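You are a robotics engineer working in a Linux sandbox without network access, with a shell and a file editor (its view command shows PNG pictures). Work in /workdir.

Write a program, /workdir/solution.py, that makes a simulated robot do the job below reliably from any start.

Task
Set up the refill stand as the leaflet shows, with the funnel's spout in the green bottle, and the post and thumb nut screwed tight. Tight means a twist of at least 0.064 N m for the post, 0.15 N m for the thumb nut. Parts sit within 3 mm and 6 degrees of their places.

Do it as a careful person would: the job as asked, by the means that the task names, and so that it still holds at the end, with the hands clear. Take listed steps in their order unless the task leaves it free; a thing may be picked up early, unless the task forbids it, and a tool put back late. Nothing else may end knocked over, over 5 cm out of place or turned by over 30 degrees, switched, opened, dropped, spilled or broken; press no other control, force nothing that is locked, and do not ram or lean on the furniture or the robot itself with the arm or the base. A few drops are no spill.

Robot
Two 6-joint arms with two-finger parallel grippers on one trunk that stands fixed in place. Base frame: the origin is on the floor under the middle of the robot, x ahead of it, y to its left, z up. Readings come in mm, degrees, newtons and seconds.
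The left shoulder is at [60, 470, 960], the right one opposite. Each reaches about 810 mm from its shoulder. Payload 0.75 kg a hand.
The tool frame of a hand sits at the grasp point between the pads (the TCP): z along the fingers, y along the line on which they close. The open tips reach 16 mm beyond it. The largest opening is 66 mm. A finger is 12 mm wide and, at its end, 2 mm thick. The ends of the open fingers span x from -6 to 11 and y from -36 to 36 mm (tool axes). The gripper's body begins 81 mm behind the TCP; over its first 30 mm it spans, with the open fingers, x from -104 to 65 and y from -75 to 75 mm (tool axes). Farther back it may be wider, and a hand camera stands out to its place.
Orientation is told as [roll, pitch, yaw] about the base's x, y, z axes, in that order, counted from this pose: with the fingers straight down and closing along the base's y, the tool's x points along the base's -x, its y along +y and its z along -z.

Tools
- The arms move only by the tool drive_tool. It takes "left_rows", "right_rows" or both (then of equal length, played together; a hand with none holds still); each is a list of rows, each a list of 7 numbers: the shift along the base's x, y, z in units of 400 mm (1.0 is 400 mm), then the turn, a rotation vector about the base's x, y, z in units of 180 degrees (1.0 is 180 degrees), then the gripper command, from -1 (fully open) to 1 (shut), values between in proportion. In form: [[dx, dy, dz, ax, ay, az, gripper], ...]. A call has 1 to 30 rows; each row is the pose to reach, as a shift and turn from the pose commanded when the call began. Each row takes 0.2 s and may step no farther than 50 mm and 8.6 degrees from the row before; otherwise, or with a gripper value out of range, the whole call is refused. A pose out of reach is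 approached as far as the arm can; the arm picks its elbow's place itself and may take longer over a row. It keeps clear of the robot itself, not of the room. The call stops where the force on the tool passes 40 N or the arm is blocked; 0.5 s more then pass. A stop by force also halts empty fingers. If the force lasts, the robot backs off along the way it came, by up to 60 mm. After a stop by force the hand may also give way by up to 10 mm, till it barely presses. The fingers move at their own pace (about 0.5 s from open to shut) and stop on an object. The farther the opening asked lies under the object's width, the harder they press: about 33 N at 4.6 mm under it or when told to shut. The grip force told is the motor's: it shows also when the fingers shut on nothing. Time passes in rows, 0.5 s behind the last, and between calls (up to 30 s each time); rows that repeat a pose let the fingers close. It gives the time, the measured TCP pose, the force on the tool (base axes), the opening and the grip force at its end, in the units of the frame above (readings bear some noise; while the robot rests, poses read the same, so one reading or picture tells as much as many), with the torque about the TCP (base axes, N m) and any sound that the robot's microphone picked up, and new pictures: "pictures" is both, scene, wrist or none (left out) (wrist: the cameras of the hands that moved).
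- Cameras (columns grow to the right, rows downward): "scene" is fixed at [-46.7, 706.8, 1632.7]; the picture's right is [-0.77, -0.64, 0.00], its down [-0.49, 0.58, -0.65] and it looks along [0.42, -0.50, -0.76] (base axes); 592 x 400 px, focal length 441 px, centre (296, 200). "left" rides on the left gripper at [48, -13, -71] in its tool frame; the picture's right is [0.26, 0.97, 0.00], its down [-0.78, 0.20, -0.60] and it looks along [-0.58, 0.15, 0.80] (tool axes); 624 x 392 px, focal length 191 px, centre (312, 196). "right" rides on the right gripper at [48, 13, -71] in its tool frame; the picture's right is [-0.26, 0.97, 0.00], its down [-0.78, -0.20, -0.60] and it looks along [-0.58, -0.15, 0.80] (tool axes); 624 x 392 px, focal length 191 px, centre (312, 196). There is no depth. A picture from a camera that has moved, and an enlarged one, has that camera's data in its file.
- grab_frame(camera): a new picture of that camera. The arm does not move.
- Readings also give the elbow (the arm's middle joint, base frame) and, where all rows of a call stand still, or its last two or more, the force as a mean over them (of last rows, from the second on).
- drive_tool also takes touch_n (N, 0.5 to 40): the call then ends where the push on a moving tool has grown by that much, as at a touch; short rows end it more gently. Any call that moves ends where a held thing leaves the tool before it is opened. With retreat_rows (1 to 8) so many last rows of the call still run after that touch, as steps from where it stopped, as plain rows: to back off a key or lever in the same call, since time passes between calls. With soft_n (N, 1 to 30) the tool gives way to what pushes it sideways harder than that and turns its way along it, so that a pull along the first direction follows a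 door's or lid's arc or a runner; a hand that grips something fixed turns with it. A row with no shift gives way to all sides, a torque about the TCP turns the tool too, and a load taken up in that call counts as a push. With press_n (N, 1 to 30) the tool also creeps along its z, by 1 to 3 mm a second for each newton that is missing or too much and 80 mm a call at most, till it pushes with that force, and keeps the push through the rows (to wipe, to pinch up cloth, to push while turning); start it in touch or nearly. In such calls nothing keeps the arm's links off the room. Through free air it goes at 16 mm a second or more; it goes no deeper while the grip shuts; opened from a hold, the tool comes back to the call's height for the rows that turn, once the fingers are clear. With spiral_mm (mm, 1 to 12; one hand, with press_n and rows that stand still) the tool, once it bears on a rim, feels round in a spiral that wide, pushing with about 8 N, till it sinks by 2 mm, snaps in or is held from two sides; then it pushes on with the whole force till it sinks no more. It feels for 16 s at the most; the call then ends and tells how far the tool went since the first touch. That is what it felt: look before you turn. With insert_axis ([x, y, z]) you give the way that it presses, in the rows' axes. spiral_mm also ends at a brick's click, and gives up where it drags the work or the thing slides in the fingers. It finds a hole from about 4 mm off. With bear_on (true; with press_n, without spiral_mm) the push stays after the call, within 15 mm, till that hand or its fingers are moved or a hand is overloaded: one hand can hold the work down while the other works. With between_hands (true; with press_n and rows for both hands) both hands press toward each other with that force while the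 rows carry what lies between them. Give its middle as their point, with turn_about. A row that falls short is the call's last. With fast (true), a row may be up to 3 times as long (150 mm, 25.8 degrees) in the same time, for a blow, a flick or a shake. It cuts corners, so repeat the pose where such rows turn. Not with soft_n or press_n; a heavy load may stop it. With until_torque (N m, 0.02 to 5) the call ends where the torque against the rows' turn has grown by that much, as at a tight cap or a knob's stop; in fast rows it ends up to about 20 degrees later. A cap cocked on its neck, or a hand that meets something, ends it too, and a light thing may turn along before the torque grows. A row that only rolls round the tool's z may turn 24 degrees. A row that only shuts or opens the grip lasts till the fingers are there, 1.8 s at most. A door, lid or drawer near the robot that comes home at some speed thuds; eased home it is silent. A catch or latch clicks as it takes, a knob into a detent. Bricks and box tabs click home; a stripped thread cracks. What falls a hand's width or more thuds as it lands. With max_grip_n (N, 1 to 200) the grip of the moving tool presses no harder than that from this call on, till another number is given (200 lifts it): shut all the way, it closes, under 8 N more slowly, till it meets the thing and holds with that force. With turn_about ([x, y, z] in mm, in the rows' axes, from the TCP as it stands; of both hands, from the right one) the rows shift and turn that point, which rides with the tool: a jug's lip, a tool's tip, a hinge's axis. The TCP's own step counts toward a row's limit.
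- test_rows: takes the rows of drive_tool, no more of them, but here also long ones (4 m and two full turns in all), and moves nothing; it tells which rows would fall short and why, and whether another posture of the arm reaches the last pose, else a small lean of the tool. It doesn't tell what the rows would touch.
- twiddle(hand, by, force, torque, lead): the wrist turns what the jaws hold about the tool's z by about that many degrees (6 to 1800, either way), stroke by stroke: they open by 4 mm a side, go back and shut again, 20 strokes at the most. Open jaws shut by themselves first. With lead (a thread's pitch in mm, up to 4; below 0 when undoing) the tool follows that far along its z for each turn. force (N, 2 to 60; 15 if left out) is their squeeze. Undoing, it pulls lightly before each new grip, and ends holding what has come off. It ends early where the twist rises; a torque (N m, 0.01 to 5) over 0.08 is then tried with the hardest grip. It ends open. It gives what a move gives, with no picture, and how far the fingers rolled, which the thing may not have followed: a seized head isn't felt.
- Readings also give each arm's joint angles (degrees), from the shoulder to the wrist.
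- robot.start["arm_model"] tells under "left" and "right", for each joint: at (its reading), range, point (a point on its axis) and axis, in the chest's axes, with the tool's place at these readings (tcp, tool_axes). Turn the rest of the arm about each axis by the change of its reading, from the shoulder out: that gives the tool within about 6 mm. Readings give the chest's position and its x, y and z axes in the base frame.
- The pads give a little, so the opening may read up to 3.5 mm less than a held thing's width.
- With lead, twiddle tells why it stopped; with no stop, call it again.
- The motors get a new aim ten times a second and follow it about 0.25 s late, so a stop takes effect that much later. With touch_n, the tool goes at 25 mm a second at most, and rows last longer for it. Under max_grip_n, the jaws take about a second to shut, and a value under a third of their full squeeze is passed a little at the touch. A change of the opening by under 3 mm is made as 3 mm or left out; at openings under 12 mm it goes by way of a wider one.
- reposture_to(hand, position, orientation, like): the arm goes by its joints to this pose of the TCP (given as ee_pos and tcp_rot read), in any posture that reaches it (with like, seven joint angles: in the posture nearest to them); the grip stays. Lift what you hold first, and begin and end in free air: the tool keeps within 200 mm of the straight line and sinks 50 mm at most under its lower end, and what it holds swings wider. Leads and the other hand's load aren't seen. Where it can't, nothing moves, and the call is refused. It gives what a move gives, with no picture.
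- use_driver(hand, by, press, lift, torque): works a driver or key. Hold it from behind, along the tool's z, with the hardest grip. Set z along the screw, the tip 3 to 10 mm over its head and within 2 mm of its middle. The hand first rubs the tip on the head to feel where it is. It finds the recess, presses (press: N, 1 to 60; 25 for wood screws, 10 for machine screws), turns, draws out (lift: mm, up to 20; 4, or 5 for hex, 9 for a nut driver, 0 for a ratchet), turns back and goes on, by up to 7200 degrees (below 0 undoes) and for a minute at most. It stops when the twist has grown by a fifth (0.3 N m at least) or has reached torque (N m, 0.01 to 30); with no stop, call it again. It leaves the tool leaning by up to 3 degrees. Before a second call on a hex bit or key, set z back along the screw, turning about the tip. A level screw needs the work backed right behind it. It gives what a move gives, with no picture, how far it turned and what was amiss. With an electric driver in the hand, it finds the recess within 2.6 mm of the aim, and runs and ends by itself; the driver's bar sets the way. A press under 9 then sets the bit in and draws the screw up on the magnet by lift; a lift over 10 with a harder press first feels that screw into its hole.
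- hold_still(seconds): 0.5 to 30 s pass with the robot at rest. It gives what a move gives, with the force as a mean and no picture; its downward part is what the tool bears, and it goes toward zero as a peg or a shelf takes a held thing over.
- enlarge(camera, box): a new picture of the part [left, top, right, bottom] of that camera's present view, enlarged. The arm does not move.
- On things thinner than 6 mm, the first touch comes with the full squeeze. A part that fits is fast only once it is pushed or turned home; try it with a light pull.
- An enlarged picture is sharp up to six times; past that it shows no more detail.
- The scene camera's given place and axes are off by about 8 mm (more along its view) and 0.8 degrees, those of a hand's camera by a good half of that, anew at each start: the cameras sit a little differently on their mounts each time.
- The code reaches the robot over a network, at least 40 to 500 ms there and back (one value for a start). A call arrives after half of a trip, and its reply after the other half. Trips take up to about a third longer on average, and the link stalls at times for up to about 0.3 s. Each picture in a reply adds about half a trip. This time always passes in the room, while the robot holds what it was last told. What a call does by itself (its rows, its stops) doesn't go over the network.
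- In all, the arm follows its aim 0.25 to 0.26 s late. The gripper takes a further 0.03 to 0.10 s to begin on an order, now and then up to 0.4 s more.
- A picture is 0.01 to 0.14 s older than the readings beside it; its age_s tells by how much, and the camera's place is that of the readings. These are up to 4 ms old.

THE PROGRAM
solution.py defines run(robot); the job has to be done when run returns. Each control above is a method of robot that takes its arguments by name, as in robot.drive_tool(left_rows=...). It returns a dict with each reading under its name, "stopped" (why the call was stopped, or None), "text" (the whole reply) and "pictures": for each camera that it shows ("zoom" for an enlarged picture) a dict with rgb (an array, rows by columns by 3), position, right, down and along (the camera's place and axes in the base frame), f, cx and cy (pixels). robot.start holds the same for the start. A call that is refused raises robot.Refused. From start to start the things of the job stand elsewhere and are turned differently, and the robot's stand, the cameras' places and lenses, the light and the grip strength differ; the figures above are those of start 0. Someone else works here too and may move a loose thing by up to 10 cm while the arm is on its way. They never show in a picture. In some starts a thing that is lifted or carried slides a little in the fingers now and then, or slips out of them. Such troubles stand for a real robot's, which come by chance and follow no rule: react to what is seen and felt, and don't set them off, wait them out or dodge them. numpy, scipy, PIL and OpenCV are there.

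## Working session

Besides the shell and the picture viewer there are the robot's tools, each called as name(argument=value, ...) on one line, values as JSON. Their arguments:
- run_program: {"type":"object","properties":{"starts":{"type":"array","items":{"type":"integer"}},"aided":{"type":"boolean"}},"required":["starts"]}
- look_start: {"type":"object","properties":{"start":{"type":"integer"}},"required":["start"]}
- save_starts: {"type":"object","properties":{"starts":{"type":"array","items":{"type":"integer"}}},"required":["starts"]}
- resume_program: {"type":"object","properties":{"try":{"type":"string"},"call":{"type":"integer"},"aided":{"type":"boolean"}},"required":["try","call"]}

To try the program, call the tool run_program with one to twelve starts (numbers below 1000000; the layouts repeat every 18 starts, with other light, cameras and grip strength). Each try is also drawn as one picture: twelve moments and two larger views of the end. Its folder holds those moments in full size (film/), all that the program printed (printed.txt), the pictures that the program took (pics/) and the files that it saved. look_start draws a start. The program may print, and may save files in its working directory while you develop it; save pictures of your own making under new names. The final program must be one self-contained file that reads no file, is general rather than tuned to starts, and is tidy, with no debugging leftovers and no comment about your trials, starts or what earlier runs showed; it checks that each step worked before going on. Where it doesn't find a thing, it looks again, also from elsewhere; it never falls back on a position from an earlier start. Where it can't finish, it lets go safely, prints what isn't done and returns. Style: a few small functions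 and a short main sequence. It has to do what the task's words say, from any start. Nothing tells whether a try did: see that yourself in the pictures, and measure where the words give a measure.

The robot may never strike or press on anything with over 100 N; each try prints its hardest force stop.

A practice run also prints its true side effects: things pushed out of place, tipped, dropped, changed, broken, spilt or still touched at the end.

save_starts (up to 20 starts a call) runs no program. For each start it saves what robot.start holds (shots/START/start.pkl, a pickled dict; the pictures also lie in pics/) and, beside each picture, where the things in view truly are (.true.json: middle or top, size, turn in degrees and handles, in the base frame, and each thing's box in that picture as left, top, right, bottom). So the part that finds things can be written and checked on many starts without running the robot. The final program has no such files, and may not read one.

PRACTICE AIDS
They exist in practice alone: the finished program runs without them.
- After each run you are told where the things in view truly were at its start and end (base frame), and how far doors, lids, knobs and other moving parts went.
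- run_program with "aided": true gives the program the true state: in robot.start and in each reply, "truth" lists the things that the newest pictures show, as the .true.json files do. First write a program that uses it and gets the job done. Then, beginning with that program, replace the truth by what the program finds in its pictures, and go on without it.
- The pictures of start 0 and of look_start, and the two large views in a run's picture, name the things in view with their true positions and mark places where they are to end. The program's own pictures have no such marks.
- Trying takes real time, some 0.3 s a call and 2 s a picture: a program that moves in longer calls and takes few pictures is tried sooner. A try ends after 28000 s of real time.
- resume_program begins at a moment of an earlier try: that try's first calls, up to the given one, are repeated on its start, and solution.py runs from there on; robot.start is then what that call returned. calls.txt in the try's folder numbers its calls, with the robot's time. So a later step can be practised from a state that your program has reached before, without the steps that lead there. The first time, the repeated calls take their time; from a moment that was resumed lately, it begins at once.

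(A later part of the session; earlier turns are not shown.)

```bash
cd /workdir; cat src/h_job.py
```

```text
# ---------------------------------------------------------------- the job

class Seat(collections.namedtuple('Seat', 'mate local drop')):
    """A place on another thing, and how far a part sinks into it from the first touch."""

    def pose(self, belief):
        return belief[self.mate] @ self.local

    def raised(self, height):
        return Seat(self.mate, shift(self.local, height * UP), self.drop - height)


SEATS = {name: Seat(mate, pose([x, 0, z]), drop) for name, mate, x, z, drop in [
    ('post', 'foot', STUD, 16, 14), ('sleeve', 'foot', STUD, 16, 166), ('cup', 'foot', RECESS, 10.5, 6),
    ('bottle', 'cup', 0, 4, 20), ('ring arm', 'foot', STUD, 134, 48), ('thumb nut', 'foot', STUD, 164, 18),
    ('funnel', 'ring arm', RECESS - STUD, -39.7, 50), ('strainer', 'funnel', 0, 73.7, 10),
    ('lid', 'strainer', 0, 13.6, 7)]}
HOLDERS = {'post': Seat('post board', pose([-45, 65, BOARD]), 45), 'funnel': Seat('funnel board', pose([55, 60, 14]), 48)}
# For each threaded part: the length of its thread, and in N m the twist that ends a stroke and the least at a slip.
THREADS = {'post': (4, 0.06, 0.05), 'thumb nut': (7, 0.1, 0.18)}
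STEPS = [('survey', 'table'), ('position', 'foot'),
         *((verb, name) for name in SEATS for verb in ('mount', 'screw')[:1 + (name in THREADS)]), ('inspect', 'stand')]
OWN = {'right': ['post board', 'foot', 'post', 'sleeve', 'ring arm', 'thumb nut'],
       'left': ['funnel board', 'leaflet', 'cup', 'bottle', 'strainer', 'funnel', 'lid']}
VIEWS = {'right': [(260, -300, 0, 0), (330, -310, 0, 12), (290, -130, 20, 8), (250, -400, -15, 5), (420, -200, 10, 28)],
         'left': [(260, 200, 0, 0), (330, 210, 0, 12), (290, 70, -20, 8), (250, 300, 15, 5), (420, 130, -10, 28)]}


def parking(side):
    return pose([240, 0.95 * SHOULDER[side][1], 1070], aim(0))


def overview(side):
    return [pose([x, y, 1040], aim(azimuth, tilt)) for x, y, azimuth, tilt in VIEWS[side]]


def alike(name, A, B):
    """Whether two poses of a thing are about the same."""
    return cKDTree(apply(A, SKIN[name])).query(apply(B, SKIN[name]))[0].max() < 8


def first_seat(name):
    """Where a part is set: a threaded one on the start of its thread."""
    return SEATS[name].raised(THREADS.get(name, [0])[0])


class Job:
    def __init__(self, robot):
        self.belief, self.done = Belief(), set()
        self.arms = {side: Arm(robot, self.belief, side) for side in SIDES}

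    def todo(self):
        return [step for step in STEPS if step not in self.done]

    def holder(self):
        return next((arm for arm in self.arms.values() if arm.held), None)

    def away(self):
        """The arms that are not parked."""
        return [arm for arm in self.arms.values() if norm(arm.tool[:3, 3] - parking(arm.side)[:3, 3]) > 60]

    def use(self, side):
        """Gives an arm, with the other one out of its way."""
        for arm in self.away():
            if arm.side != side:
                arm.travel(parking(arm.side))
        return self.arms.get(side)

    # ---- looking

    def views(self, side, poses):
        arm, pics = self.use(side), []
        arm.fingers(66)
        for T in poses:
            arm.travel(T)
            arm.calibrate()
            pics += arm.pictures()
        return pics

    def survey(self, _):
        belief, pics = self.belief, {}
        belief.anchor.clear()
        for side in SIDES:
            pics[side], board = self.views(side, overview(side)), OWN[side][0]
            if not (find(belief, pics[side][:2], board) or find(belief, pics[side], board)):
                raise Trouble('the %s is not found' % board)
            observe(belief, pics[side][2:], [board])
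        if find(belief, pics['right'], 'foot'):
            tie(belief, pics['left'], 'foot')
        for side in SIDES:
            observe(belief, pics[side], list(belief.anchor))
        unsure = [name for side in SIDES for name in OWN[side]
                  if name not in belief and find(belief, pics[side], name, self.hints(name)) < SURE - 0.03]
        for name in filter(SEATS.__contains__, unsure):
            with contextlib.suppress(Trouble):
                self.review(name)

    def hints(self, name):
        """The seats in which a part may be sitting."""
        due = name in SEATS and all(('mount', n) in self.done for n in itertools.takewhile(name.__ne__, SEATS))
        seats = HOLDERS.get(name), due and first_seat(name), due and name in THREADS and SEATS[name]
        return [seat.pose(self.belief) for seat in seats if seat and seat.mate in self.belief]

    def captive(self, name):
        """Whether a part is threaded on the stand or has another one on top of it."""
        if name in OWN['right']:
            return ('screw' if name in THREADS else 'mount', name) in self.done
        return any(seat.mate == name and ('mount', part) in self.done for part, seat in SEATS.items())

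    def play(self, name):
        """How far a thing may have strayed, along and about its parent's axes."""
        if self.belief.anchor[name][0] in SIDES:
            return [5, 1, 5, 2, 9, 2]
        return [.5, .5, 2, 1, 1, 12] if self.captive(name) else [7, 7, 2, 2, 2, 5] if name in SEATS else [7, 7, 0, 0, 0, 5]

    def refind(self, pics, name, surely_gone):
        """Finds a thing anew, and reopens the step that its new place undoes."""
        belief = self.belief
        before, was = belief.state(), [belief[name]] if name in belief else []
        if self.captive(name):
            if name == 'ring arm':
                swung = rank(clues(belief, pics, name), [was[0] @ pose(R=rz(a)) for a in range(0, 360, 4)], 0)[0][1]
                belief.move(name, swung)
            score, state = search(belief, pics, name, self.play(name))
            belief.restore(state if score > SURE else before)
        elif find(belief, pics, name, was + self.hints(name), fallen=True) < SURE and not surely_gone:
            belief.restore(before)
        elif not (was and name in belief and alike(name, was[0], belief[name])):
            self.done.discard(('mount', name))
            if name == 'foot' and ('screw', 'thumb nut') not in self.done:
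                self.done.discard(('position', 'foot'))
        elif ('mount', name) in self.done:
            belief.restore(before)

    def review(self, name):
        """Looks round where a thing was, then from afar, and finds anew whatever is not where it was."""
        belief, busy = self.belief, self.holder()
        place = middle(belief, name if name in belief else OWN['right' if name in OWN['right'] else 'left'][0])
        sides = sorted((s for s in SIDES if not self.arms[s].held), key=lambda s: norm(place - SHOULDER[s]))
        for side, poses in [(sides[0], plan_views(belief, sides[0], place))] + [(s, overview(s)) for s in sides]:
            pics = self.views(side, poses)
            belief.age(side)
            for n in filter(belief.__contains__, (*BOARDS, 'foot')):
                belief.loosen(n, [1.5, 1.5, 0, 0, 0, 1])
            for group in ('foot', *BOARDS), reversed(SEATS):
                scores = observe(belief, pics, [n for n in belief.anchor if n != 'leaflet'])
                note('review', name, scores)
                for n in group:
                    score = likeness(belief, scores, n, n != name)
                    if score < (SURE + 0.06 if n == name else LIKE) and n != (busy and busy.held):
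                        self.refind(pics, n, n == name and score < LIKE and n not in BOARDS)
            if name in belief and 'foot' in belief:
                return
        raise Trouble('the %s is not found' % name, name)

    def inspect(self, _):
        self.review('lid')
        self.check_ring()
        if len(self.todo()) > 1:
            raise Trouble('the %s is out of its seat' % self.todo()[0][1])

    def see(self, arm, name, place=None):
        """Looks, and insists that the thing and the foot are about where they are believed to be."""
        belief = self.belief
        if arm.held:
            belief.loosen(arm.held, [1, .3, 1, .5, 2, .5])
        size = 8 + norm(np.ptp(SKIN[name], axis=0)) / 2.4
        scores = arm.look((middle(belief, name), size) if place is None else (place, 45))
        for n in {name: 0, 'foot': 0} if place is not None else [name]:
            score = likeness(belief, scores, n, n == 'foot')
            if score < SURE:
                again, state = search(belief, arm.pics, n, self.play(n))
                note('again', n, again)
                if again > max(SURE, score + 0.06):
                    belief.restore(state)
                elif score < LIKE and not (n == arm.held and arm.holds()):
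                    raise Trouble('the %s is not where it was' % n, n)

    def offset(self, name, seat):
        """A part's pose in the frame of a seat."""
        return inv(seat.pose(self.belief)) @ self.belief[name]

    def sits(self, name, seat):
        T = self.offset(name, seat)
        note('sits', name, T[:3, 3], angle(T[:3, 2], UP), bearing(T[:, 0]))
        beside, above, lean = (5, 4.5, 10) if name in OWN['right'] else (3, 3, 5)
        swung = name == 'ring arm' and abs(self.ring_miss()) > 35
        return norm(T[:2, 3]) < beside and -25 < T[2, 3] < above and angle(T[:3, 2], UP) < lean and not swung

    # ---- the foot

    def push(self, push, length):
        """Pushes the foot with the shut fingers or drags it by its stud; false if it does not get far."""
        belief, (place, direction), plan = self.belief, PUSHES[push], plan_push(self.belief, push, length)
        if not plan:
            note('no plan', push)
            return False
        arm, free_way = self.use(plan.side), STANDOFF * (not plan.width)
        arm.fingers(plan.width)
        arm.travel(shift(belief['foot'] @ plan.grasp, 45 * UP))
        for height in (20, 0):
            self.see(arm, 'foot')
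            arm.reach(shift(belief['foot'] @ plan.grasp, height * UP), 1.5)
        if plan.width and not 4 < arm.squeeze(HARD) < 12:
            raise Trouble('the stud is not gripped', 'foot')
        foot = belief['foot']
        way = arm.shove(foot @ plan.grasp, foot[:3, :3] @ direction, free_way + length) @ foot[:3, :3] - free_way * direction
        arm.fingers(plan.width)
        arm.line(shift(arm.tool, 55 * UP), mm=15)
        if way @ direction > 0:
            belief.move('foot', foot @ pushed(place, way / norm(way), norm(way)))
        note('pushed', push, length, way @ direction, belief['foot'][:3, 3], bearing(belief['foot'][:, 0]), way)
        belief.loosen('foot', [6, 6, .1, .1, .1, 5])
        self.see(arm, 'foot')
        note('   seen', belief['foot'][:3, 3], bearing(belief['foot'][:, 0]))
        return way @ direction > 0.4 * length

    def position(self, _):
        """Frees the foot of parts that touch it, and brings it to where both hands can work on it."""
        belief, barred = self.belief, []
        for name in loose_parts(belief):
            if foot_gaps(belief['foot'], shadow(belief, [name])).min() < 8:
                self.set_aside(name)
        for _ in range(30):
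            series = push_series(belief, barred)
            if not series:
                break
            if not self.push(*series[0]):
                barred.append(marks(belief['foot'])[series[0][0]])
        note('awkward', awkwardness(belief['foot']))

    # ---- moving parts

    def approach(self, arm, name, grasp, width, extra=()):
        """Brings the open fingers round a thing, looking twice on the way."""
        arm.fingers(opening(width))
        arm.travel(backed(self.belief[name] @ grasp, 50), extra)
        for back in (22, 0):
            self.see(arm, name)
            arm.reach(backed(self.belief[name] @ grasp, back), 1.2)

    def grasp(self, arm, name, plan):
        self.approach(arm, name, plan.grasp, plan.width)
        T, arm.width = self.belief[name], plan.width
        arm.squeeze(HARD if name in OWN['right'] else GENTLE)
        if not arm.holds():
            raise Trouble('the %s is not gripped' % name, name)
        off = (inv(arm.tool) @ T @ plan.grasp)[1, 3]
        self.belief.put(name, shift(T, -off * arm.tool[:3, 1]), [2, 1, 1.5, 2, 3, 2], arm.side)
        arm.held, arm.source = name, arm.tool

    def lift(self, arm):
        arm.must(arm.line(shift(arm.tool, rise(self.belief, arm.held, self.belief[arm.held]) * UP), mm=9))

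    def pick(self, name, plan):
        """Gives the arm of the plan with the part in its hand, lifted clear or taken over from the other hand."""
        note('plan', name, plan[:2], angle(plan.grasp[:3, 2], -UP), plan.width, plan.giver and 'relay')
        if plan.giver:
            giver, arm = self.pick(name, plan.giver), self.arms[plan.side]
            giver.travel(plan.meeting)
            self.see(giver, name)
            self.grasp(arm, name, plan)
            giver.let_go()
            giver.travel(parking(giver.side), [apply(self.belief[name], SKIN[name])])
        else:
            arm = self.use(plan.side)
            self.grasp(arm, name, plan)
            self.lift(arm)
        self.see(arm, name)
        note('in hand', (inv(arm.tool) @ self.belief[name])[:3, 3], (inv(arm.tool) @ self.belief[name])[:3, 2], arm.gap)
        return arm

    def over(self, arm, seat, height):
        """The tool's pose that has the held part upright at this height over a seat."""
        T = self.offset(arm.held, seat)
        R = np.eye(3) if arm.held == 'ring arm' else swing(T[:3, 2], UP) @ T[:3, :3]
        return seat.pose(self.belief) @ pose(height * UP, R) @ inv(self.belief[arm.held]) @ arm.tool

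    def lower(self, arm, seat):
        """Lowers the held part with a light push; where it catches, the push grows and leans toward the seat's axis."""
        at, catches, against = self.offset(arm.held, seat)[:3, 3], 0, np.zeros(3)
        axes = seat.pose(self.belief)[:3, :3]
        home = shift(arm.tool, -axes @ at)
        while at[2] > 1.5 * (catches > 0) and catches < 4:
            goal = against + max(at[2] - 7 - 1.5 * catches, -5) * UP
            arm.must(arm.line(shift(home, axes @ goal), mm=4, free=False))
            before, at = at, self.offset(arm.held, seat)[:3, 3]
            catches = (catches + 1) * (before[2] - at[2] < 1.5)
            against = np.clip(against - at * [1, 1, 0], -4, 4) * (catches > 0)
            note('down', at, arm.reply[arm.side + '_force'], catches)

    def insert(self, arm, seat):
        """Lines the held part up over a seat and lowers it; where it stops short, lifts it a little and tries anew."""
        belief, name, tool = self.belief, arm.held, plan_place(arm, seat)

        def height():
            return self.offset(name, seat)[2, 3]

        def look():
            self.see(arm, name, apply(seat.pose(belief), seat.drop * UP))

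        if tool is None:
            raise Trouble('the %s cannot be set down as it is held' % name)
        arm.travel(seat.raised(seat.drop + 22).pose(belief) @ tool)
        look()
        for _ in range(6):
            free = height() > seat.drop - 7
            arm.must(arm.line(self.over(arm, seat, (seat.drop if free else height()) + 7), mm=6, free=free))
            look()
            if free:
                arm.settle((inv(arm.tool) @ belief[name])[:3, 3], apply(seat.pose(belief), (seat.drop + 2.5) * UP))
            note('lined up', int(free) * 1., self.offset(name, seat)[:3, 3], angle(self.offset(name, seat)[:3, 2], UP))
            self.lower(arm, seat)
            belief.loosen(name, np.ones(6))
            belief.loosen('foot', [.7, .7, 0, 0, 0, .5])
            look()
            note('seen', self.offset(name, seat)[:3, 3], angle(self.offset(name, seat)[:3, 2], UP))
            if height() < max(2.5, min(5, seat.drop / 3)):
                return
        raise Trouble('the %s does not go in' % name)

    def release(self, arm, parent=None):
        name, T = arm.held, self.belief[arm.held]
        self.belief.put(name, T, [1.5, 1.5, 2, 1.5, 1.5, 2], parent)
        arm.ease()
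        arm.let_go()
        self.see(arm, name)

    def spots(self, name):
        """Free seats on the table and the boards, the handiest first."""
        belief, out = self.belief, [HOLDERS[name]] if name in HOLDERS else []
        places = grid((max(240, shadow(belief, BOARDS)[:, 0].min()), 480), (-350, 350), 15)
        rim = places[:, None] + [rz(a)[:, 0] * (np.abs(SKIN[name][:, 0]).max() + 10) for a in range(0, 360, 30)]
        places[:, 2] = floor_at(belief, places)
        tubes = [seat.pose(belief)[:3, 3] for seat in HOLDERS.values()]
        others = np.vstack([shadow(belief, [n for n in belief.anchor if n not in (name, *BOARDS)]), *tubes])
        room = cKDTree(others[:, :2]).query(places[:, :2])[0] - np.abs(SKIN[name][:, 0]).max()
        score = np.minimum(room, 70) - norm(places - belief[name][:3, 3], axis=1) / 12
        score[(np.ptp(floor_at(belief, rim), axis=1) > 0) | (room < 15)] = -np.inf
        while len(out) < 6 and score.max() > -np.inf and name not in HOLDERS:
            place = places[score.argmax()]
            out += [Seat('post board', inv(belief['post board']) @ pose(place, rz(yaw)), 3)
                    for yaw in range(0, 360, 90 if name == 'ring arm' else 360)]
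            score[norm(places - place, axis=1) < 60] = -np.inf
        return out

    def set_aside(self, name, planners=(plan_move, plan_relay), then=None):
        """Stands a part upright on a free spot, from which it can be brought to the seat then; false if it can't."""
        belief = self.belief
        for planner, spot in itertools.product(planners, self.spots(name)):
            plan = planner(belief, name, belief[name], spot)
            note('aside', spot.pose(belief)[:3, 3], plan and plan[:2])
            if plan and (then is None or plan_move(belief, name, spot.pose(belief), then)):
                arm = self.pick(name, plan)
                self.insert(arm, spot)
                self.release(arm)
                return True
        return False

    def fetch(self, name, seat):
        """Gives an arm that holds the part so that it can go into the seat."""
        belief = self.belief
        for planner in plan_move, plan_relay:
            plan = planner(belief, name, belief[name], seat)
            if not plan and self.set_aside(name, [planner], seat):
                plan = plan_move(belief, name, belief[name], seat)
            if plan:
                return self.pick(name, plan)
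        self.done.discard(('position', 'foot'))
        raise Trouble('no hand can bring the %s to its place' % name, name)

    def set_in(self, name, seat):
        arm = self.holder() or self.fetch(name, seat)
        self.insert(self.use(arm.side), seat)
        self.release(arm, 'foot')
        if not self.sits(name, seat):
            raise Trouble('the %s does not sit right' % name, name)

    def mount(self, name):
        belief, seat = self.belief, first_seat(name)
        if self.holder() or not self.sits(name, seat):
            self.set_in(name, seat)
            if name == 'thumb nut' and self.offset(name, seat)[2, 3] < -4.5:
                self.turn_nut_over()
        belief.put(name, belief[name], [.5, .5, .5, .5, .5, 1], 'foot')
        if name == 'funnel':
            self.check_ring()

    def turn_nut_over(self):
        """The nut's thread takes only one way up, and its two faces look alike."""
        name = 'thumb nut'
        self.belief.put(name, self.belief[name] @ pose(14 * UP, ry(180)), [1, 1, 1, 1, 1, 1], 'foot')
        self.set_in(name, first_seat(name))

    # ---- screwing

    def ring_miss(self):
        """The angle by which the ring arm points past the recess."""
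        return bearing(self.offset('ring arm', SEATS['ring arm'])[:, 0])

    def check_ring(self):
        if abs(self.ring_miss()) > 2.5:
            self.done.discard(('screw', 'thumb nut'))
            raise Trouble('the ring is not over the bottle')

    def centre_ring(self, helper):
        """Has the hand that holds the ring swing it over the recess."""
        belief, length = self.belief, RECESS - STUD
        for _ in range(15):
            belief.loosen('ring arm', [0, 0, .1, .5, .5, 1.5])
            self.see(helper, 'ring arm', apply(belief['ring arm'], [length, 0, -20]))
            T, before, miss = belief['ring arm'], helper.tool[:3, 3], self.ring_miss()
            note('ring miss', miss)
            if abs(miss) > 0.6:
                step = rz(-np.clip(miss, -8, 8))[:, 0] - [1, 0, 0]
                helper.settle(np.zeros(3), before + T[:3, :3] @ step * length, 0.6, 3)
                belief.move('ring arm', T @ pose(R=rz(np.degrees((helper.tool[:3, 3] - before) @ T[:3, 1] / length))))
            if abs(miss) < 4:
                return

    def regrip(self, arm, name, roll, left, helper=None):
        """Opens, turns the wrist back, and grips again right on the axis, with left mm of thread to go."""
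        belief, seat, (height, arm.width) = self.belief, SEATS[name], GRIPS[name][0]
        arm.fingers(arm.width + 14)
        arm.must(arm.roll(roll))
        belief.loosen('foot', [2, 2, .05, .05, .05, 1.5])
        belief.put(name, seat.raised(left).pose(belief), [.3, .3, 1.2 if helper else 0.4, .5, .5, 1], 'foot')
        if helper:
            self.centre_ring(helper)
        self.see(arm, 'foot', apply(seat.pose(belief), height * UP))
        miss = arm.settle(8 * UP, apply(seat.pose(belief), (height + 1.5 + left / 2) * UP), 0.6, 4)
        note('regrip', miss, self.offset(name, seat)[:3, 3])
        if miss > 5 or abs(arm.squeeze(HARD) - arm.width + 1) > 2.5:
            raise Trouble('the %s is not gripped' % name, name)

    def wind(self, arm, name, left, helper):
        """Turns a part down the last mm of its thread, stroke by stroke; the thin post has to feel tight twice.

        Gives whether it is tight, and whether the last stroke ran free."""
        belief, seat, (length, twist, enough) = self.belief, SEATS[name], THREADS[name]
        home, felt = seat.pose(belief)[:3, 3], False
        for _ in range(length + 7):
            self.regrip(arm, name, -150, left, helper)
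            creep = (seat.pose(belief)[:3, 3] - home) * [1, 1, 0]
            free = arm.roll(150, -1.8 * UP - creep * min(0.6, 4 / (norm(creep) + 1e-6)), until_torque=twist)
            note('stroke', free, arm.q[5], creep, arm.reply['right_moment'], arm.droop)
            if not arm.holds():
                raise Trouble('the fingers slid off the %s' % name, name)
            left = max(0, left - (arm.q[5] + 150) / 290)
            if not free or left == 0 and not helper:
                self.regrip(arm, name, -30, left, helper)
                felt, before = arm.tighten(enough), felt or helper
                if felt and before:
                    return True, False
        return False, free

    def screw(self, name):
        belief, seat, length, width = self.belief, SEATS[name], THREADS[name][0], GRIPS[name][0][1]
        for part in 'lid', 'strainer', 'funnel':
            if part in belief.family('foot') and self.sits(part, SEATS[part]):
                self.done.discard(('mount', part))
                self.set_aside(part)
        arm, helper = self.use('right'), self.arms['left'] if name != 'post' else None
        left = np.clip(self.offset(name, seat)[2, 3], 0, length) if helper else length
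        belief.put(name, seat.raised(left).pose(belief), [.3, .3, 1, .5, .5, 1], 'foot')
        self.approach(arm, name, plan_twist(belief, arm.side, name), width)
        if helper:
            self.approach(helper, 'ring arm', plan_steady(belief, helper.side), 46, [apply(belief['post'], SWEEP)])
            if abs(helper.squeeze(8) - 45) > 4:
                raise Trouble('the ring is not gripped', 'ring arm')
            if left < 3 and abs(self.ring_miss()) > 1.5:
                self.regrip(arm, name, 100, left)
                arm.roll(-100, 0.7 * UP)
        tight, spins = self.wind(arm, name, left, helper)
        arm.fingers(opening(width))
        belief.loosen('foot', [2, 2, .05, .05, .05, 1.5])
        belief.put(name, seat.pose(belief), [.3, .3, .3, .3, .3, 1], 'foot')
        if helper:
            helper.let_go(66)
            belief.loosen('ring arm', [0, 0, .1, .5, .5, 1.5])
            self.see(helper, 'ring arm')
            helper.travel(parking(helper.side), [apply(belief['post'], SWEEP)])
            note('ring miss', self.ring_miss())
        arm.line(backed(arm.tool, 50), mm=12)
        self.see(arm, 'foot')
        if not tight:
            if helper and spins:
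                self.turn_nut_over()
            raise Trouble('the %s is not tight' % name)
        if helper:
            self.check_ring()

    # ---- coping

    def free_hands(self):
        """Draws the hands back and lifts what they hold clear; gives the name of a part that has left the fingers."""
        belief, dropped = self.belief, None
        for arm in self.arms.values():
            arm.pause()
            if arm.held and not arm.holds():
                dropped, T = arm.held, belief[arm.held]
                belief.put(dropped, pose([T[0, 3], T[1, 3], TABLE + BOARD]), [2, 2, 2, 2, 2, 2])
                arm.held = None
        for arm in self.away():
            if not arm.held:
                arm.let_go(min(66, max(arm.gap + 16, opening(arm.width))))
        if self.holder() and self.holder().tool[2, 3] < 1050:
            self.lift(self.holder())
        return dropped

    def unload(self):
        """Sets a held part down on a free spot, or else back where it was taken."""
        arm = self.holder() and self.use(self.holder().side)
        if arm:
            spot = next((spot for spot in self.spots(arm.held) if plan_place(arm, spot) is not None), None)
            if spot:
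                self.insert(arm, spot)
            else:
                arm.travel(shift(arm.source, 65 * UP))
                arm.line(arm.source, mm=8, free=False)
            self.release(arm)

    def recover(self, lost, failures):
        """Gets the hands out of a trouble and looks again at the thing that it was about."""
        lost, arm = self.free_hands() or lost, self.holder()
        if arm and (failures > 1 or lost != arm.held):
            self.unload()
        if lost in SHAPES and not self.holder():
            self.review(lost)

    def work(self):
        """Takes the steps in their order. After a trouble it looks again and goes on with the first step not done."""
        failures, lost = collections.Counter(), None
        while self.todo() and failures[self.todo()[0]] < 8:
            verb, name = step = self.todo()[0]
            try:
                if lost:
                    self.recover(lost, failures[step])
                    lost = None
                else:
                    note('STEP', *step)
                    getattr(self, verb)(name)
                    self.done.add(step)
            except Exception as trouble:
                print('Trying again: %s.' % trouble)
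                note('TROUBLE', trouble, getattr(trouble, 'about', None) if isinstance(trouble, Trouble) else __import__('traceback').format_exc())
                lost = getattr(trouble, 'about', None) or lost or name
                failures[step] += 1

    def finish(self):
        """Empties and parks the hands."""
        for _ in range(3):
                if self.todo():
                    self.free_hands()
                    self.unload()
                return self.use(None)


def run(robot):
    job = Job(robot)
    job.work()
    job.finish()
    print('Not done: %s.' % ', '.join('%s the %s' % step for step in job.todo()) if job.todo() else 'The stand is set up.')
```

```bash
cd /workdir; cat src/a_kin.py src/b_shapes.py src/e_arm.py
```

```text
"""Sets up the refill stand. Lengths are in mm, angles in degrees, poses are 4 x 4 matrices."""
import collections
import contextlib
import itertools

import cv2
import numpy as np
from scipy.optimize import least_squares
from scipy.spatial import ConvexHull, cKDTree
from scipy.spatial.transform import Rotation as Rot

norm = np.linalg.norm


def note(*words):
    pass


class Trouble(Exception):
    """A step did not work out; tells why, and which thing should be looked for anew."""

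    def __init__(self, why, about=None):
        super().__init__(why)
        self.about = about


# ---------------------------------------------------------------- poses and the arms' kinematics

UP = np.array([0., 0., 1.])
DOWN = np.diag([-1., 1., -1.])
SHOULDER = {'left': np.array([60., 470., 960.]), 'right': np.array([60., -470., 960.])}
SIDES, OTHER = ('left', 'right'), {'left': 'right', 'right': 'left'}
UPPER, BEND, FORE, HAND = 305.85, 11.23, 300., 199.8
Q_MIN = np.array([-170, -95, 30, -165, 16, -165.])
Q_MAX = np.array([170, 65, 165, 165, 120, 165.])
STIFFNESS = np.array([1.15, 4, 3, 1.1, 1.5, .2])  # N m a degree


def turn(vector):
    return Rot.from_rotvec(vector, degrees=True).as_matrix()


def rz(a):
    c, s = np.cos(np.radians(a)), np.sin(np.radians(a))
    return np.array([[c, -s, 0], [s, c, 0], [0, 0, 1]])


def ry(a):
    c, s = np.cos(np.radians(a)), np.sin(np.radians(a))
    return np.array([[c, 0, s], [0, 1, 0], [-s, 0, c]])


def pose(p=(0, 0, 0), R=np.eye(3)):
    T = np.eye(4)
    T[:3, :3], T[:3, 3] = R, p
    return T


def inv(T):
    return pose(-T[:3, :3].T @ T[:3, 3], T[:3, :3].T)


def apply(T, points):
    return np.asarray(points) @ T[:3, :3].T + T[:3, 3]


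def shift(T, d):
    return pose(T[:3, 3] + d, T[:3, :3])


def nudge(T, d):
    return pose(T[:3, 3] + d[:3], turn(d[3:]) @ T[:3, :3])


def between(A, B):
    return np.r_[B[:3, 3] - A[:3, 3], Rot.from_matrix(B[:3, :3] @ A[:3, :3].T).as_rotvec(degrees=True)]


def carry(J, lever):
    """The motions J (six rows) as they are felt at the end of a lever."""
    return np.vstack([J[:3] + np.radians(np.cross(J[3:].T, lever)).T, J[3:]])


def bearing(v):
    return np.degrees(np.arctan2(v[1], v[0]))


def angle(a, b):
    return np.degrees(np.arccos(np.clip(a @ b / norm(a) / norm(b), -1, 1)))


def swing(a, b):
    """The least turn that takes direction a to b."""
    axis = np.cross(a, b)
    return turn(axis / (norm(axis) + 1e-12) * angle(a, b))


def wrap(a):
    return (a + 180) % 360 - 180


def aim(azimuth, tilt=0):
    """A tool that points down, its fingers swung by tilt toward azimuth and its camera on the other side."""
    return rz(azimuth) @ ry(180 - tilt)


def links(side, q):
    """The elbow's and the wrist's places, the tool's pose and the joints' axes."""
    base = rz(q[0])
    elbow = SHOULDER[side] + base @ ry(q[1] + BEND)[:, 2] * UPPER
    fore = base @ ry(q[1] + q[2])
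    wrist = elbow + fore[:, 2] * FORE
    rolled = fore @ rz(q[3])
    R = rolled @ ry(q[4]) @ rz(q[5])
    axes = np.array([UP, base[:, 1], base[:, 1], fore[:, 2], rolled[:, 1], R[:, 2]])
    return elbow, wrist, pose(wrist + R[:, 2] * HAND, R), axes


def forward(side, q):
    return links(side, q)[2]


def jacobian(side, q):
    """The tool's motion per degree of each joint, and the share of the arm's weight that each joint bears."""
    elbow, wrist, T, axes = links(side, q)
    pivots = np.array([SHOULDER[side], SHOULDER[side], elbow, wrist, wrist, wrist])
    masses = np.array([(SHOULDER[side] + elbow) / 2, (elbow + wrist) / 2, wrist + T[:3, 2] * 80])
    levers = np.array([(masses[k:] - p).sum(0) for k, p in zip((0, 0, 1, 2, 2, 2), pivots)])
    load = (np.cross(UP, levers) * axes).sum(1) / 600
    return np.hstack([np.radians(np.cross(axes, T[:3, 3] - pivots)), axes]).T, load


def bending(side, q, direction):
    """For each newton pushed in this direction: how far the soft joints give, and the tool with them."""
    J = jacobian(side, q)[0][:3]
    bend = np.degrees(J.T @ direction) / 1000 / STIFFNESS
    return bend, direction @ J @ bend


def inverse(side, T):
    """The joint angles for a tool pose; out of reach, those of the stretched arm."""
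    w = T[:3, 3] - T[:3, 2] * HAND - SHOULDER[side]
    c = np.clip((w @ w - UPPER ** 2 - FORE ** 2) / (2 * UPPER * FORE), -1, 1)
    bend = np.arccos(c)
    lean = np.arctan2(np.hypot(w[0], w[1]), w[2]) - np.arctan2(FORE * np.sin(bend), UPPER + FORE * c)
    q = np.degrees([np.arctan2(w[1], w[0]), lean, bend]) + [0, -BEND, BEND]
    M = (rz(q[0]) @ ry(q[1] + q[2])).T @ T[:3, :3]
    wrist = np.arctan2(M[1, 2], M[0, 2]), np.arccos(np.clip(M[2, 2], -1, 1)), np.arctan2(M[2, 1], -M[2, 0])
    return np.r_[q, np.degrees(wrist)]


def leeway(q):
    """How far the joint nearest to the end of its useful range is from it."""
    return min((q - Q_MIN).min(), (Q_MAX - q).min())


# ---------------------------------------------------------------- the shapes of the things and of the hand

TABLE, BOARD = 750., 6.
STUD, RECESS = -50., 28.


def lathe(*profile, x=0., y=0.):
    """A body of revolution; the profile is a run of (radius, height)."""
    return 'lathe', np.array([x, y, 0.]), np.array(profile, float)


def box(x0, x1, y0, y1, z0, z1, bevel=0.5):
    return 'box', np.array([[x0, y0, z0], [x1, y1, z1]], float), bevel


SHAPES = {
    'post board': [box(-95, 95, -105, 105, 0, 6, 2.4),
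                   lathe((12, 6), (10.4, 6), (10.4, 50.4), (7.4, 50.8), (7.4, 6), x=-45, y=65)],
    'funnel board': [box(-105, 105, -105, 105, 0, 6, 2.4),
                     lathe((22, 6), (20.2, 6), (20.2, 61.3), (15.4, 61.3), (15.4, 6), x=55, y=60)],
    'leaflet': [box(0, 1.5, -210, 210, 0, 297)],
    'foot': [box(-85, 85, -50, 50, 0, 16, 1.8),
             lathe((6, 16.5), (3.9, 16.5), (3.9, 29.3), (3, 30.3), (0, 30.3), x=STUD),
             lathe((40, 16), (31.3, 16), (29.8, 14.5), (29.8, 10), (0, 10), x=RECESS)],
    'post': [lathe((0, 0), (6, 0), (6, 143.4), (5.4, 144), (4, 144), (4, 165), (3, 166), (0, 166))],
    'sleeve': [lathe((6.5, 0), (11, 0), (11, 117.4), (10.4, 118), (7.5, 118), (6.5, 117), (6.5, 0))],
    'cup': [lathe((0, 0), (28, 0), (29, 1), (29, 23.3), (28.3, 24), (20.9, 24), (19.6, 22.7), (19.6, 4), (0, 4))],
    'bottle': [lathe((0, 0), (17, 0), (19, 2), (19, 78.5), (18.6, 79.9), (9.7, 80.2), (9.7, 92), (7.9, 91.7),
                     (7.9, 70), (0, 70))],
    'ring arm': [lathe((6.4, 0), (13.3, 0), (14, 0.7), (14, 29.4), (13.4, 30), (6.4, 29.5), (6.4, 0)),
                 lathe((15.5, 0), (23, 0), (23, 10), (15.5, 10), (15.5, 0), x=RECESS - STUD),
                 box(12, 57, -8, 8, 0, 11.3)],
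    'thumb nut': [lathe((4.3, 0), (14, 0), (14, 13.2), (13.2, 14), (5.1, 14), (4.3, 13.2), (4.3, 0))],
    'funnel': [lathe((0, 0), (3.8, 0), (4.6, 22), (14.8, 38), (14.8, 46), (16.8, 46), (29, 70), (29, 84),
                     (26.6, 83.5), (26.6, 70.3), (13, 48), (0, 30))],
    'strainer': [lathe((0, 0), (25, 0), (26.1, 1.1), (26.1, 9.5), (29, 9.5), (29, 21), (25, 21), (23.9, 19.9),
                       (23.9, 2), (22, 2), (22, 1), (0, 1))],
    'lid': [lathe((0, 0), (23.3, 0), (23.3, 7.4), (29, 7.4), (29, 9.4), (28.6, 9.8), (6.7, 9.8), (6.7, 17.2), (9, 17.2),
                  (9, 27), (8, 28), (0, 28))],
}
BOARDS = 'post board', 'funnel board'

FINGER_EDGES = np.array([[(-1.6, -0.07, 16), (-23, 5.85, -45)], [(-1.6, -0.07, 16), (8.4, 0, 16.1)],
                         [(8.15, 2.03, 16), (14.2, 15.11, -14)]])
FINGER = [np.array([(-2, 0, 16), (8.5, 0, 16), (8.5, 2, 16), (-2, 2, 16), (-23.5, 5.8, -46), (15.5, 17, -18),
                    (17.5, 5, -46), (-17, 5, -70), (17.5, 5, -62)]),
          np.array([(15.5, 16, -16), (17.5, 30, -24), (18.5, 38, -32), (18.5, 39, -42), (18.5, 30, -62),
                    (17.5, 5, -62), (-17, 5, -70), (-17, 35, -38)])]
PALM = [np.array(list(itertools.product(*span)), float) for span in (
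    [(-24, 34), (-76, 76), (-101, -78)], [(-115, 0), (-25, 25), (-140, -93)], [(30, 66), (-26, 26), (-90, -63)],
    [(-40, 40), (-40, 40), (-230, -95)])]


def surface(shape, step):
    """Points all over a shape, about step apart."""
    out = []
    for kind, a, b in shape:
        if kind == 'box':
            out += itertools.product(*(np.linspace(lo, hi, int((hi - lo) / step) + 2) for lo, hi in a.T))
            continue
        for p, q in zip(b, b[1:]):
            for r, z in np.linspace(p, q, int(norm(q - p) / step) + 1, endpoint=False):
                around = np.linspace(0, 2 * np.pi, 4 * int(1.6 * r / step + 1), endpoint=False)
                out += list(a + np.c_[r * np.cos(around), r * np.sin(around), z + 0 * around])
    return np.array(out)


SKIN = {name: surface(shape, 20 if name == 'leaflet' else 8) for name, shape in SHAPES.items()}


# ---------------------------------------------------------------- moving an arm

FRICTION = np.array([.15, .6, .42, .22, .2, .05])
GENTLE, HARD = 20, 200  # grips in N
AMPLE = 0.25  # a twist in N m


def read_pose(reply, side):
    return pose(reply[side + '_ee_pos'], Rot.from_euler('xyz', reply[side + '_tcp_rot'], degrees=True).as_matrix() @ DOWN)


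def steps(A, B, mm, deg):
    """The poses of a straight move from A to B."""
    d = between(A, B)
    n = int(max(norm(d[:3]) / mm, norm(d[3:]) / deg)) + 1
    return [nudge(A, d * (i + 1) / n) for i in range(n)]


class Arm:
    """An arm that is told true poses. Each joint's aim leads it by its droop and by its friction band."""

    def __init__(self, robot, belief, side):
        self.robot, self.belief, self.side = robot, belief, side
        self.grip, self.held, self.width, self.source, self.calibrated = -1., None, 0, None, False
        self.droop, self.slack = np.zeros(6), np.zeros(6)
        self.resume(robot.start)
        shot = robot.start['pictures'][side]
        U, _, V = np.linalg.svd(np.column_stack([shot['right'], shot['down'], shot['along']]))
        belief.mount[side] = inv(read_pose(robot.start, side)) @ pose(shot['position'], U @ V)

    @property
    def tool(self):
        return self.belief[self.side]

    def take(self, reply):
        self.q = self.belief.motors[self.side] = inverse(self.side, read_pose(reply, self.side))
        self.gap, self.reply = reply[self.side + '_finger_gap'], reply

    def resume(self, reply):
        """Carries on after a call that leaves the commanded pose unknown, by commanding anew where the arm is."""
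        self.take(reply)
        self.sent, self.slack = forward(self.side, self.q + self.droop), np.zeros(6)
        angles = Rot.from_matrix(self.sent[:3, :3] @ DOWN).as_euler('xyz', degrees=True)
        try:
            self.take(self.robot.reposture_to(hand=self.side, position=self.sent[:3, 3].tolist(),
                                              orientation=angles.tolist(), like=reply[self.side + '_joint angles']))
        except self.robot.Refused as refusal:
            note('REFUSED', refusal)
            self.sent, self.droop = forward(self.side, self.q), np.zeros(6)

    def must(self, done):
        if not done:
            raise Trouble('the %s arm was stopped' % self.side)

    def pause(self):
        self.take(self.robot.hold_still(seconds=0.5))

    def send(self, poses, **options):
        """Commands these poses; false if the arm was stopped on the way."""
        while poses:
            rows = [[*between(self.sent, T) / np.repeat([400, 180], 3), self.grip] for T in poses[:30]]
            try:
                reply = self.robot.drive_tool(**{self.side + '_rows': rows}, **options)
            except self.robot.Refused as refusal:
                raise Trouble('a move was refused: %s' % refusal)
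            self.take(reply)
            self.sent, poses = poses[:30][-1], poses[30:]
            if reply['stopped']:
                self.resume(reply)
                return False
        return True

    def play(self, path, free=True, share=1., give=0):
        """Runs through these motor angles, leading them by what a load makes them give. Free air teaches the droop."""
        start, last, slack, poses = self.q, self.q, self.slack, [self.sent]
        for q in path:
            slack, last = np.clip(slack + (q - last) / 0.05, -1, 1), q
            lead = give + self.droop + FRICTION * (self.slack + share * (slack - self.slack))
            poses += steps(poses[-1], forward(self.side, q + lead), 49, 8.4)
        done = self.send(poses[1:] + poses[-1:])
        if done and free:
            lead = inverse(self.side, self.sent) - self.q
            self.slack = np.where(np.abs(self.q - start) > 0.3, slack, np.clip((lead - self.droop) / FRICTION, -1, 1))
            self.droop = lead - FRICTION * self.slack
        elif done:
            self.slack = slack
        return done

    def ease(self):
        """Stops pressing."""
        self.play([self.q], free=False)

    def line(self, T, mm=20, **options):
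        return self.play([self.belief.motors_for(self.side, P) for P in steps(self.tool, T, mm, 6)], **options)

    def settle(self, point, target, within=0.6, tries=8):
        """Brings a point of the tool's frame onto a target by the three large joints, which move most finely."""
        weight, droop = np.array([1, 1, 0.4]), self.droop
        for _ in range(tries):
            miss = (target - apply(self.tool, point)) * weight
            if norm(miss) < within:
                break
            J = carry(jacobian(self.side, self.q)[0], self.tool[:3, :3] @ point)[:3, :3] * weight[:, None]
            change = 0.8 * np.linalg.solve(J.T @ J + 0.5 * np.eye(3), J.T @ miss)
            self.must(self.play([self.q + np.r_[change, 0, 0, 0]], share=0.6))
            self.droop = np.clip(self.droop, droop - 2 * FRICTION, droop + 2 * FRICTION)
        return norm((target - apply(self.tool, point)) * weight)

    def reach(self, T, within):
        """Goes straight to T and insists on getting there."""
        droop = self.droop
        self.must(self.line(T, mm=10))
        if norm(T[:3, 3] - self.tool[:3, 3]) > 12 or self.settle(np.zeros(3), T[:3, 3], within, 4) > 3.5:
            self.droop = droop
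            note('short by', between(self.tool, T))
            raise Trouble('something is in the way of the %s hand' % self.side)

    def shove(self, start, direction, length):
        """Pushes along a line from the pose start, as hard as it takes to keep going; gives the way that the tool went."""
        gone, force, step = 0, 0, 10
        for _ in range(length // 3 + 8):
            (bend, soft), goal = bending(self.side, self.q, direction), min(gone + step, length + 2)
            moved = self.line(shift(start, goal * direction), mm=5, free=False, give=force * bend)
            way = self.tool[:3, 3] - start[:3, 3]
            gone, step = way @ direction, 10 if way @ direction > gone + 2.5 else 4
            note('shove', gone, force, soft, way - gone * direction, self.reply[self.side + '_force'])
            if not moved or gone > min(goal + 15, length - 3) or force > 22 or way[2] > 9:
                break
            force += min((goal - gone) / soft, 3) if step == 10 else 2.5
        self.resume(self.reply)
        return way * [1, 1, 0]

    def fingers(self, gap, **options):
        grip, self.grip = self.grip, float(np.clip(1 - gap / 33, -1, 1))
        if grip != self.grip or options:
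            self.send([self.sent], **options)

    def squeeze(self, force):
        """Shuts the fingers; gives the width of what they hold."""
        self.fingers(0, max_grip_n=force)
        self.pause()
        return self.gap

    def holds(self):
        return -4.5 < self.gap - self.width < 2.5

    def let_go(self, gap=None):
        """Opens the fingers and draws them back."""
        self.fingers(gap or opening(self.width))
        self.held = None
        self.line(backed(self.tool, 50), mm=12)

    def roll(self, to, move=np.zeros(3), **options):
        """Turns the last joint to this angle, while the tool shifts by move; false if it was stopped."""
        by = to - inverse(self.side, self.sent)[5]
        shares = np.linspace(0, 1, int(abs(by) / 23) + 2)[1:]
        return self.send([shift(self.sent @ pose(R=rz(by * s)), s * move) for s in shares], **options)

    def tighten(self, enough):
        """Turns on in small steps; true if the twist is ample, or if it is enough when the fingers slip."""
        felt = [0]
        while len(felt) < 12 and np.mean(felt[-2:]) < AMPLE:
            self.roll(inverse(self.side, self.sent)[5] + 7)
            self.pause()
            felt.append(self.reply[self.side + '_moment'][2])
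        note('twist', np.array(felt))
        return np.mean(felt[-2:]) >= AMPLE or np.mean(felt[4:]) >= enough

    def travel(self, T, extra=()):
        if all(board in self.belief for board in BOARDS):
            return self.must(self.play(plan_way(self, T, extra)))
        if self.tool[2, 3] < 1000:
            self.must(self.line(shift(self.tool, (1040 - self.tool[2, 3]) * UP), mm=40))
        self.must(self.play(joint_steps(self.q, self.belief.motors_for(self.side, T))))

    def shots(self, *spots):
        """A wide picture and one enlarged on each spot, a (place, radius)."""
        self.pause()
        wide = Picture(self.robot.grab_frame(camera=self.side)['pictures'][self.side], self.side, self.q)
        pics, camera = [wide], self.belief.camera(wide)[0]
        for place, radius in spots:
            local = apply(inv(camera), place)
            half = np.clip(wide.f * radius / max(local[2], 1), 33, 130) * wide.size / wide.size[1]
            centre = np.clip(wide.pixels(local), half, wide.size - half)
            corners = [int(v) for v in np.r_[centre - half, centre + half]]
            pics.append(Picture(self.robot.enlarge(camera=self.side, box=corners)['pictures']['zoom'], self.side, self.q))
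        return pics

    def pictures(self, *spots):
        return [pic.mask_fingers(self.belief.mount[self.side], self.gap) for pic in self.shots(*spots)]

    def look(self, *spots):
        """Updates the belief from new pictures; gives how well each thing in view looks as it should."""
        self.pics = self.pictures(*spots)
        self.belief.age(self.side)
        return observe(self.belief, self.pics, [n for n in self.belief.anchor if n != 'leaflet'])

    def calibrate(self):
        """Finds, once, how the camera sits on the hand."""
        if not self.calibrated:
            pics = self.shots((self.tool[:3, 3], 45))
            self.belief.mount[self.side], found = find_mount(pics, self.gap, self.belief.mount[self.side])
            self.calibrated = found > 0.7
```

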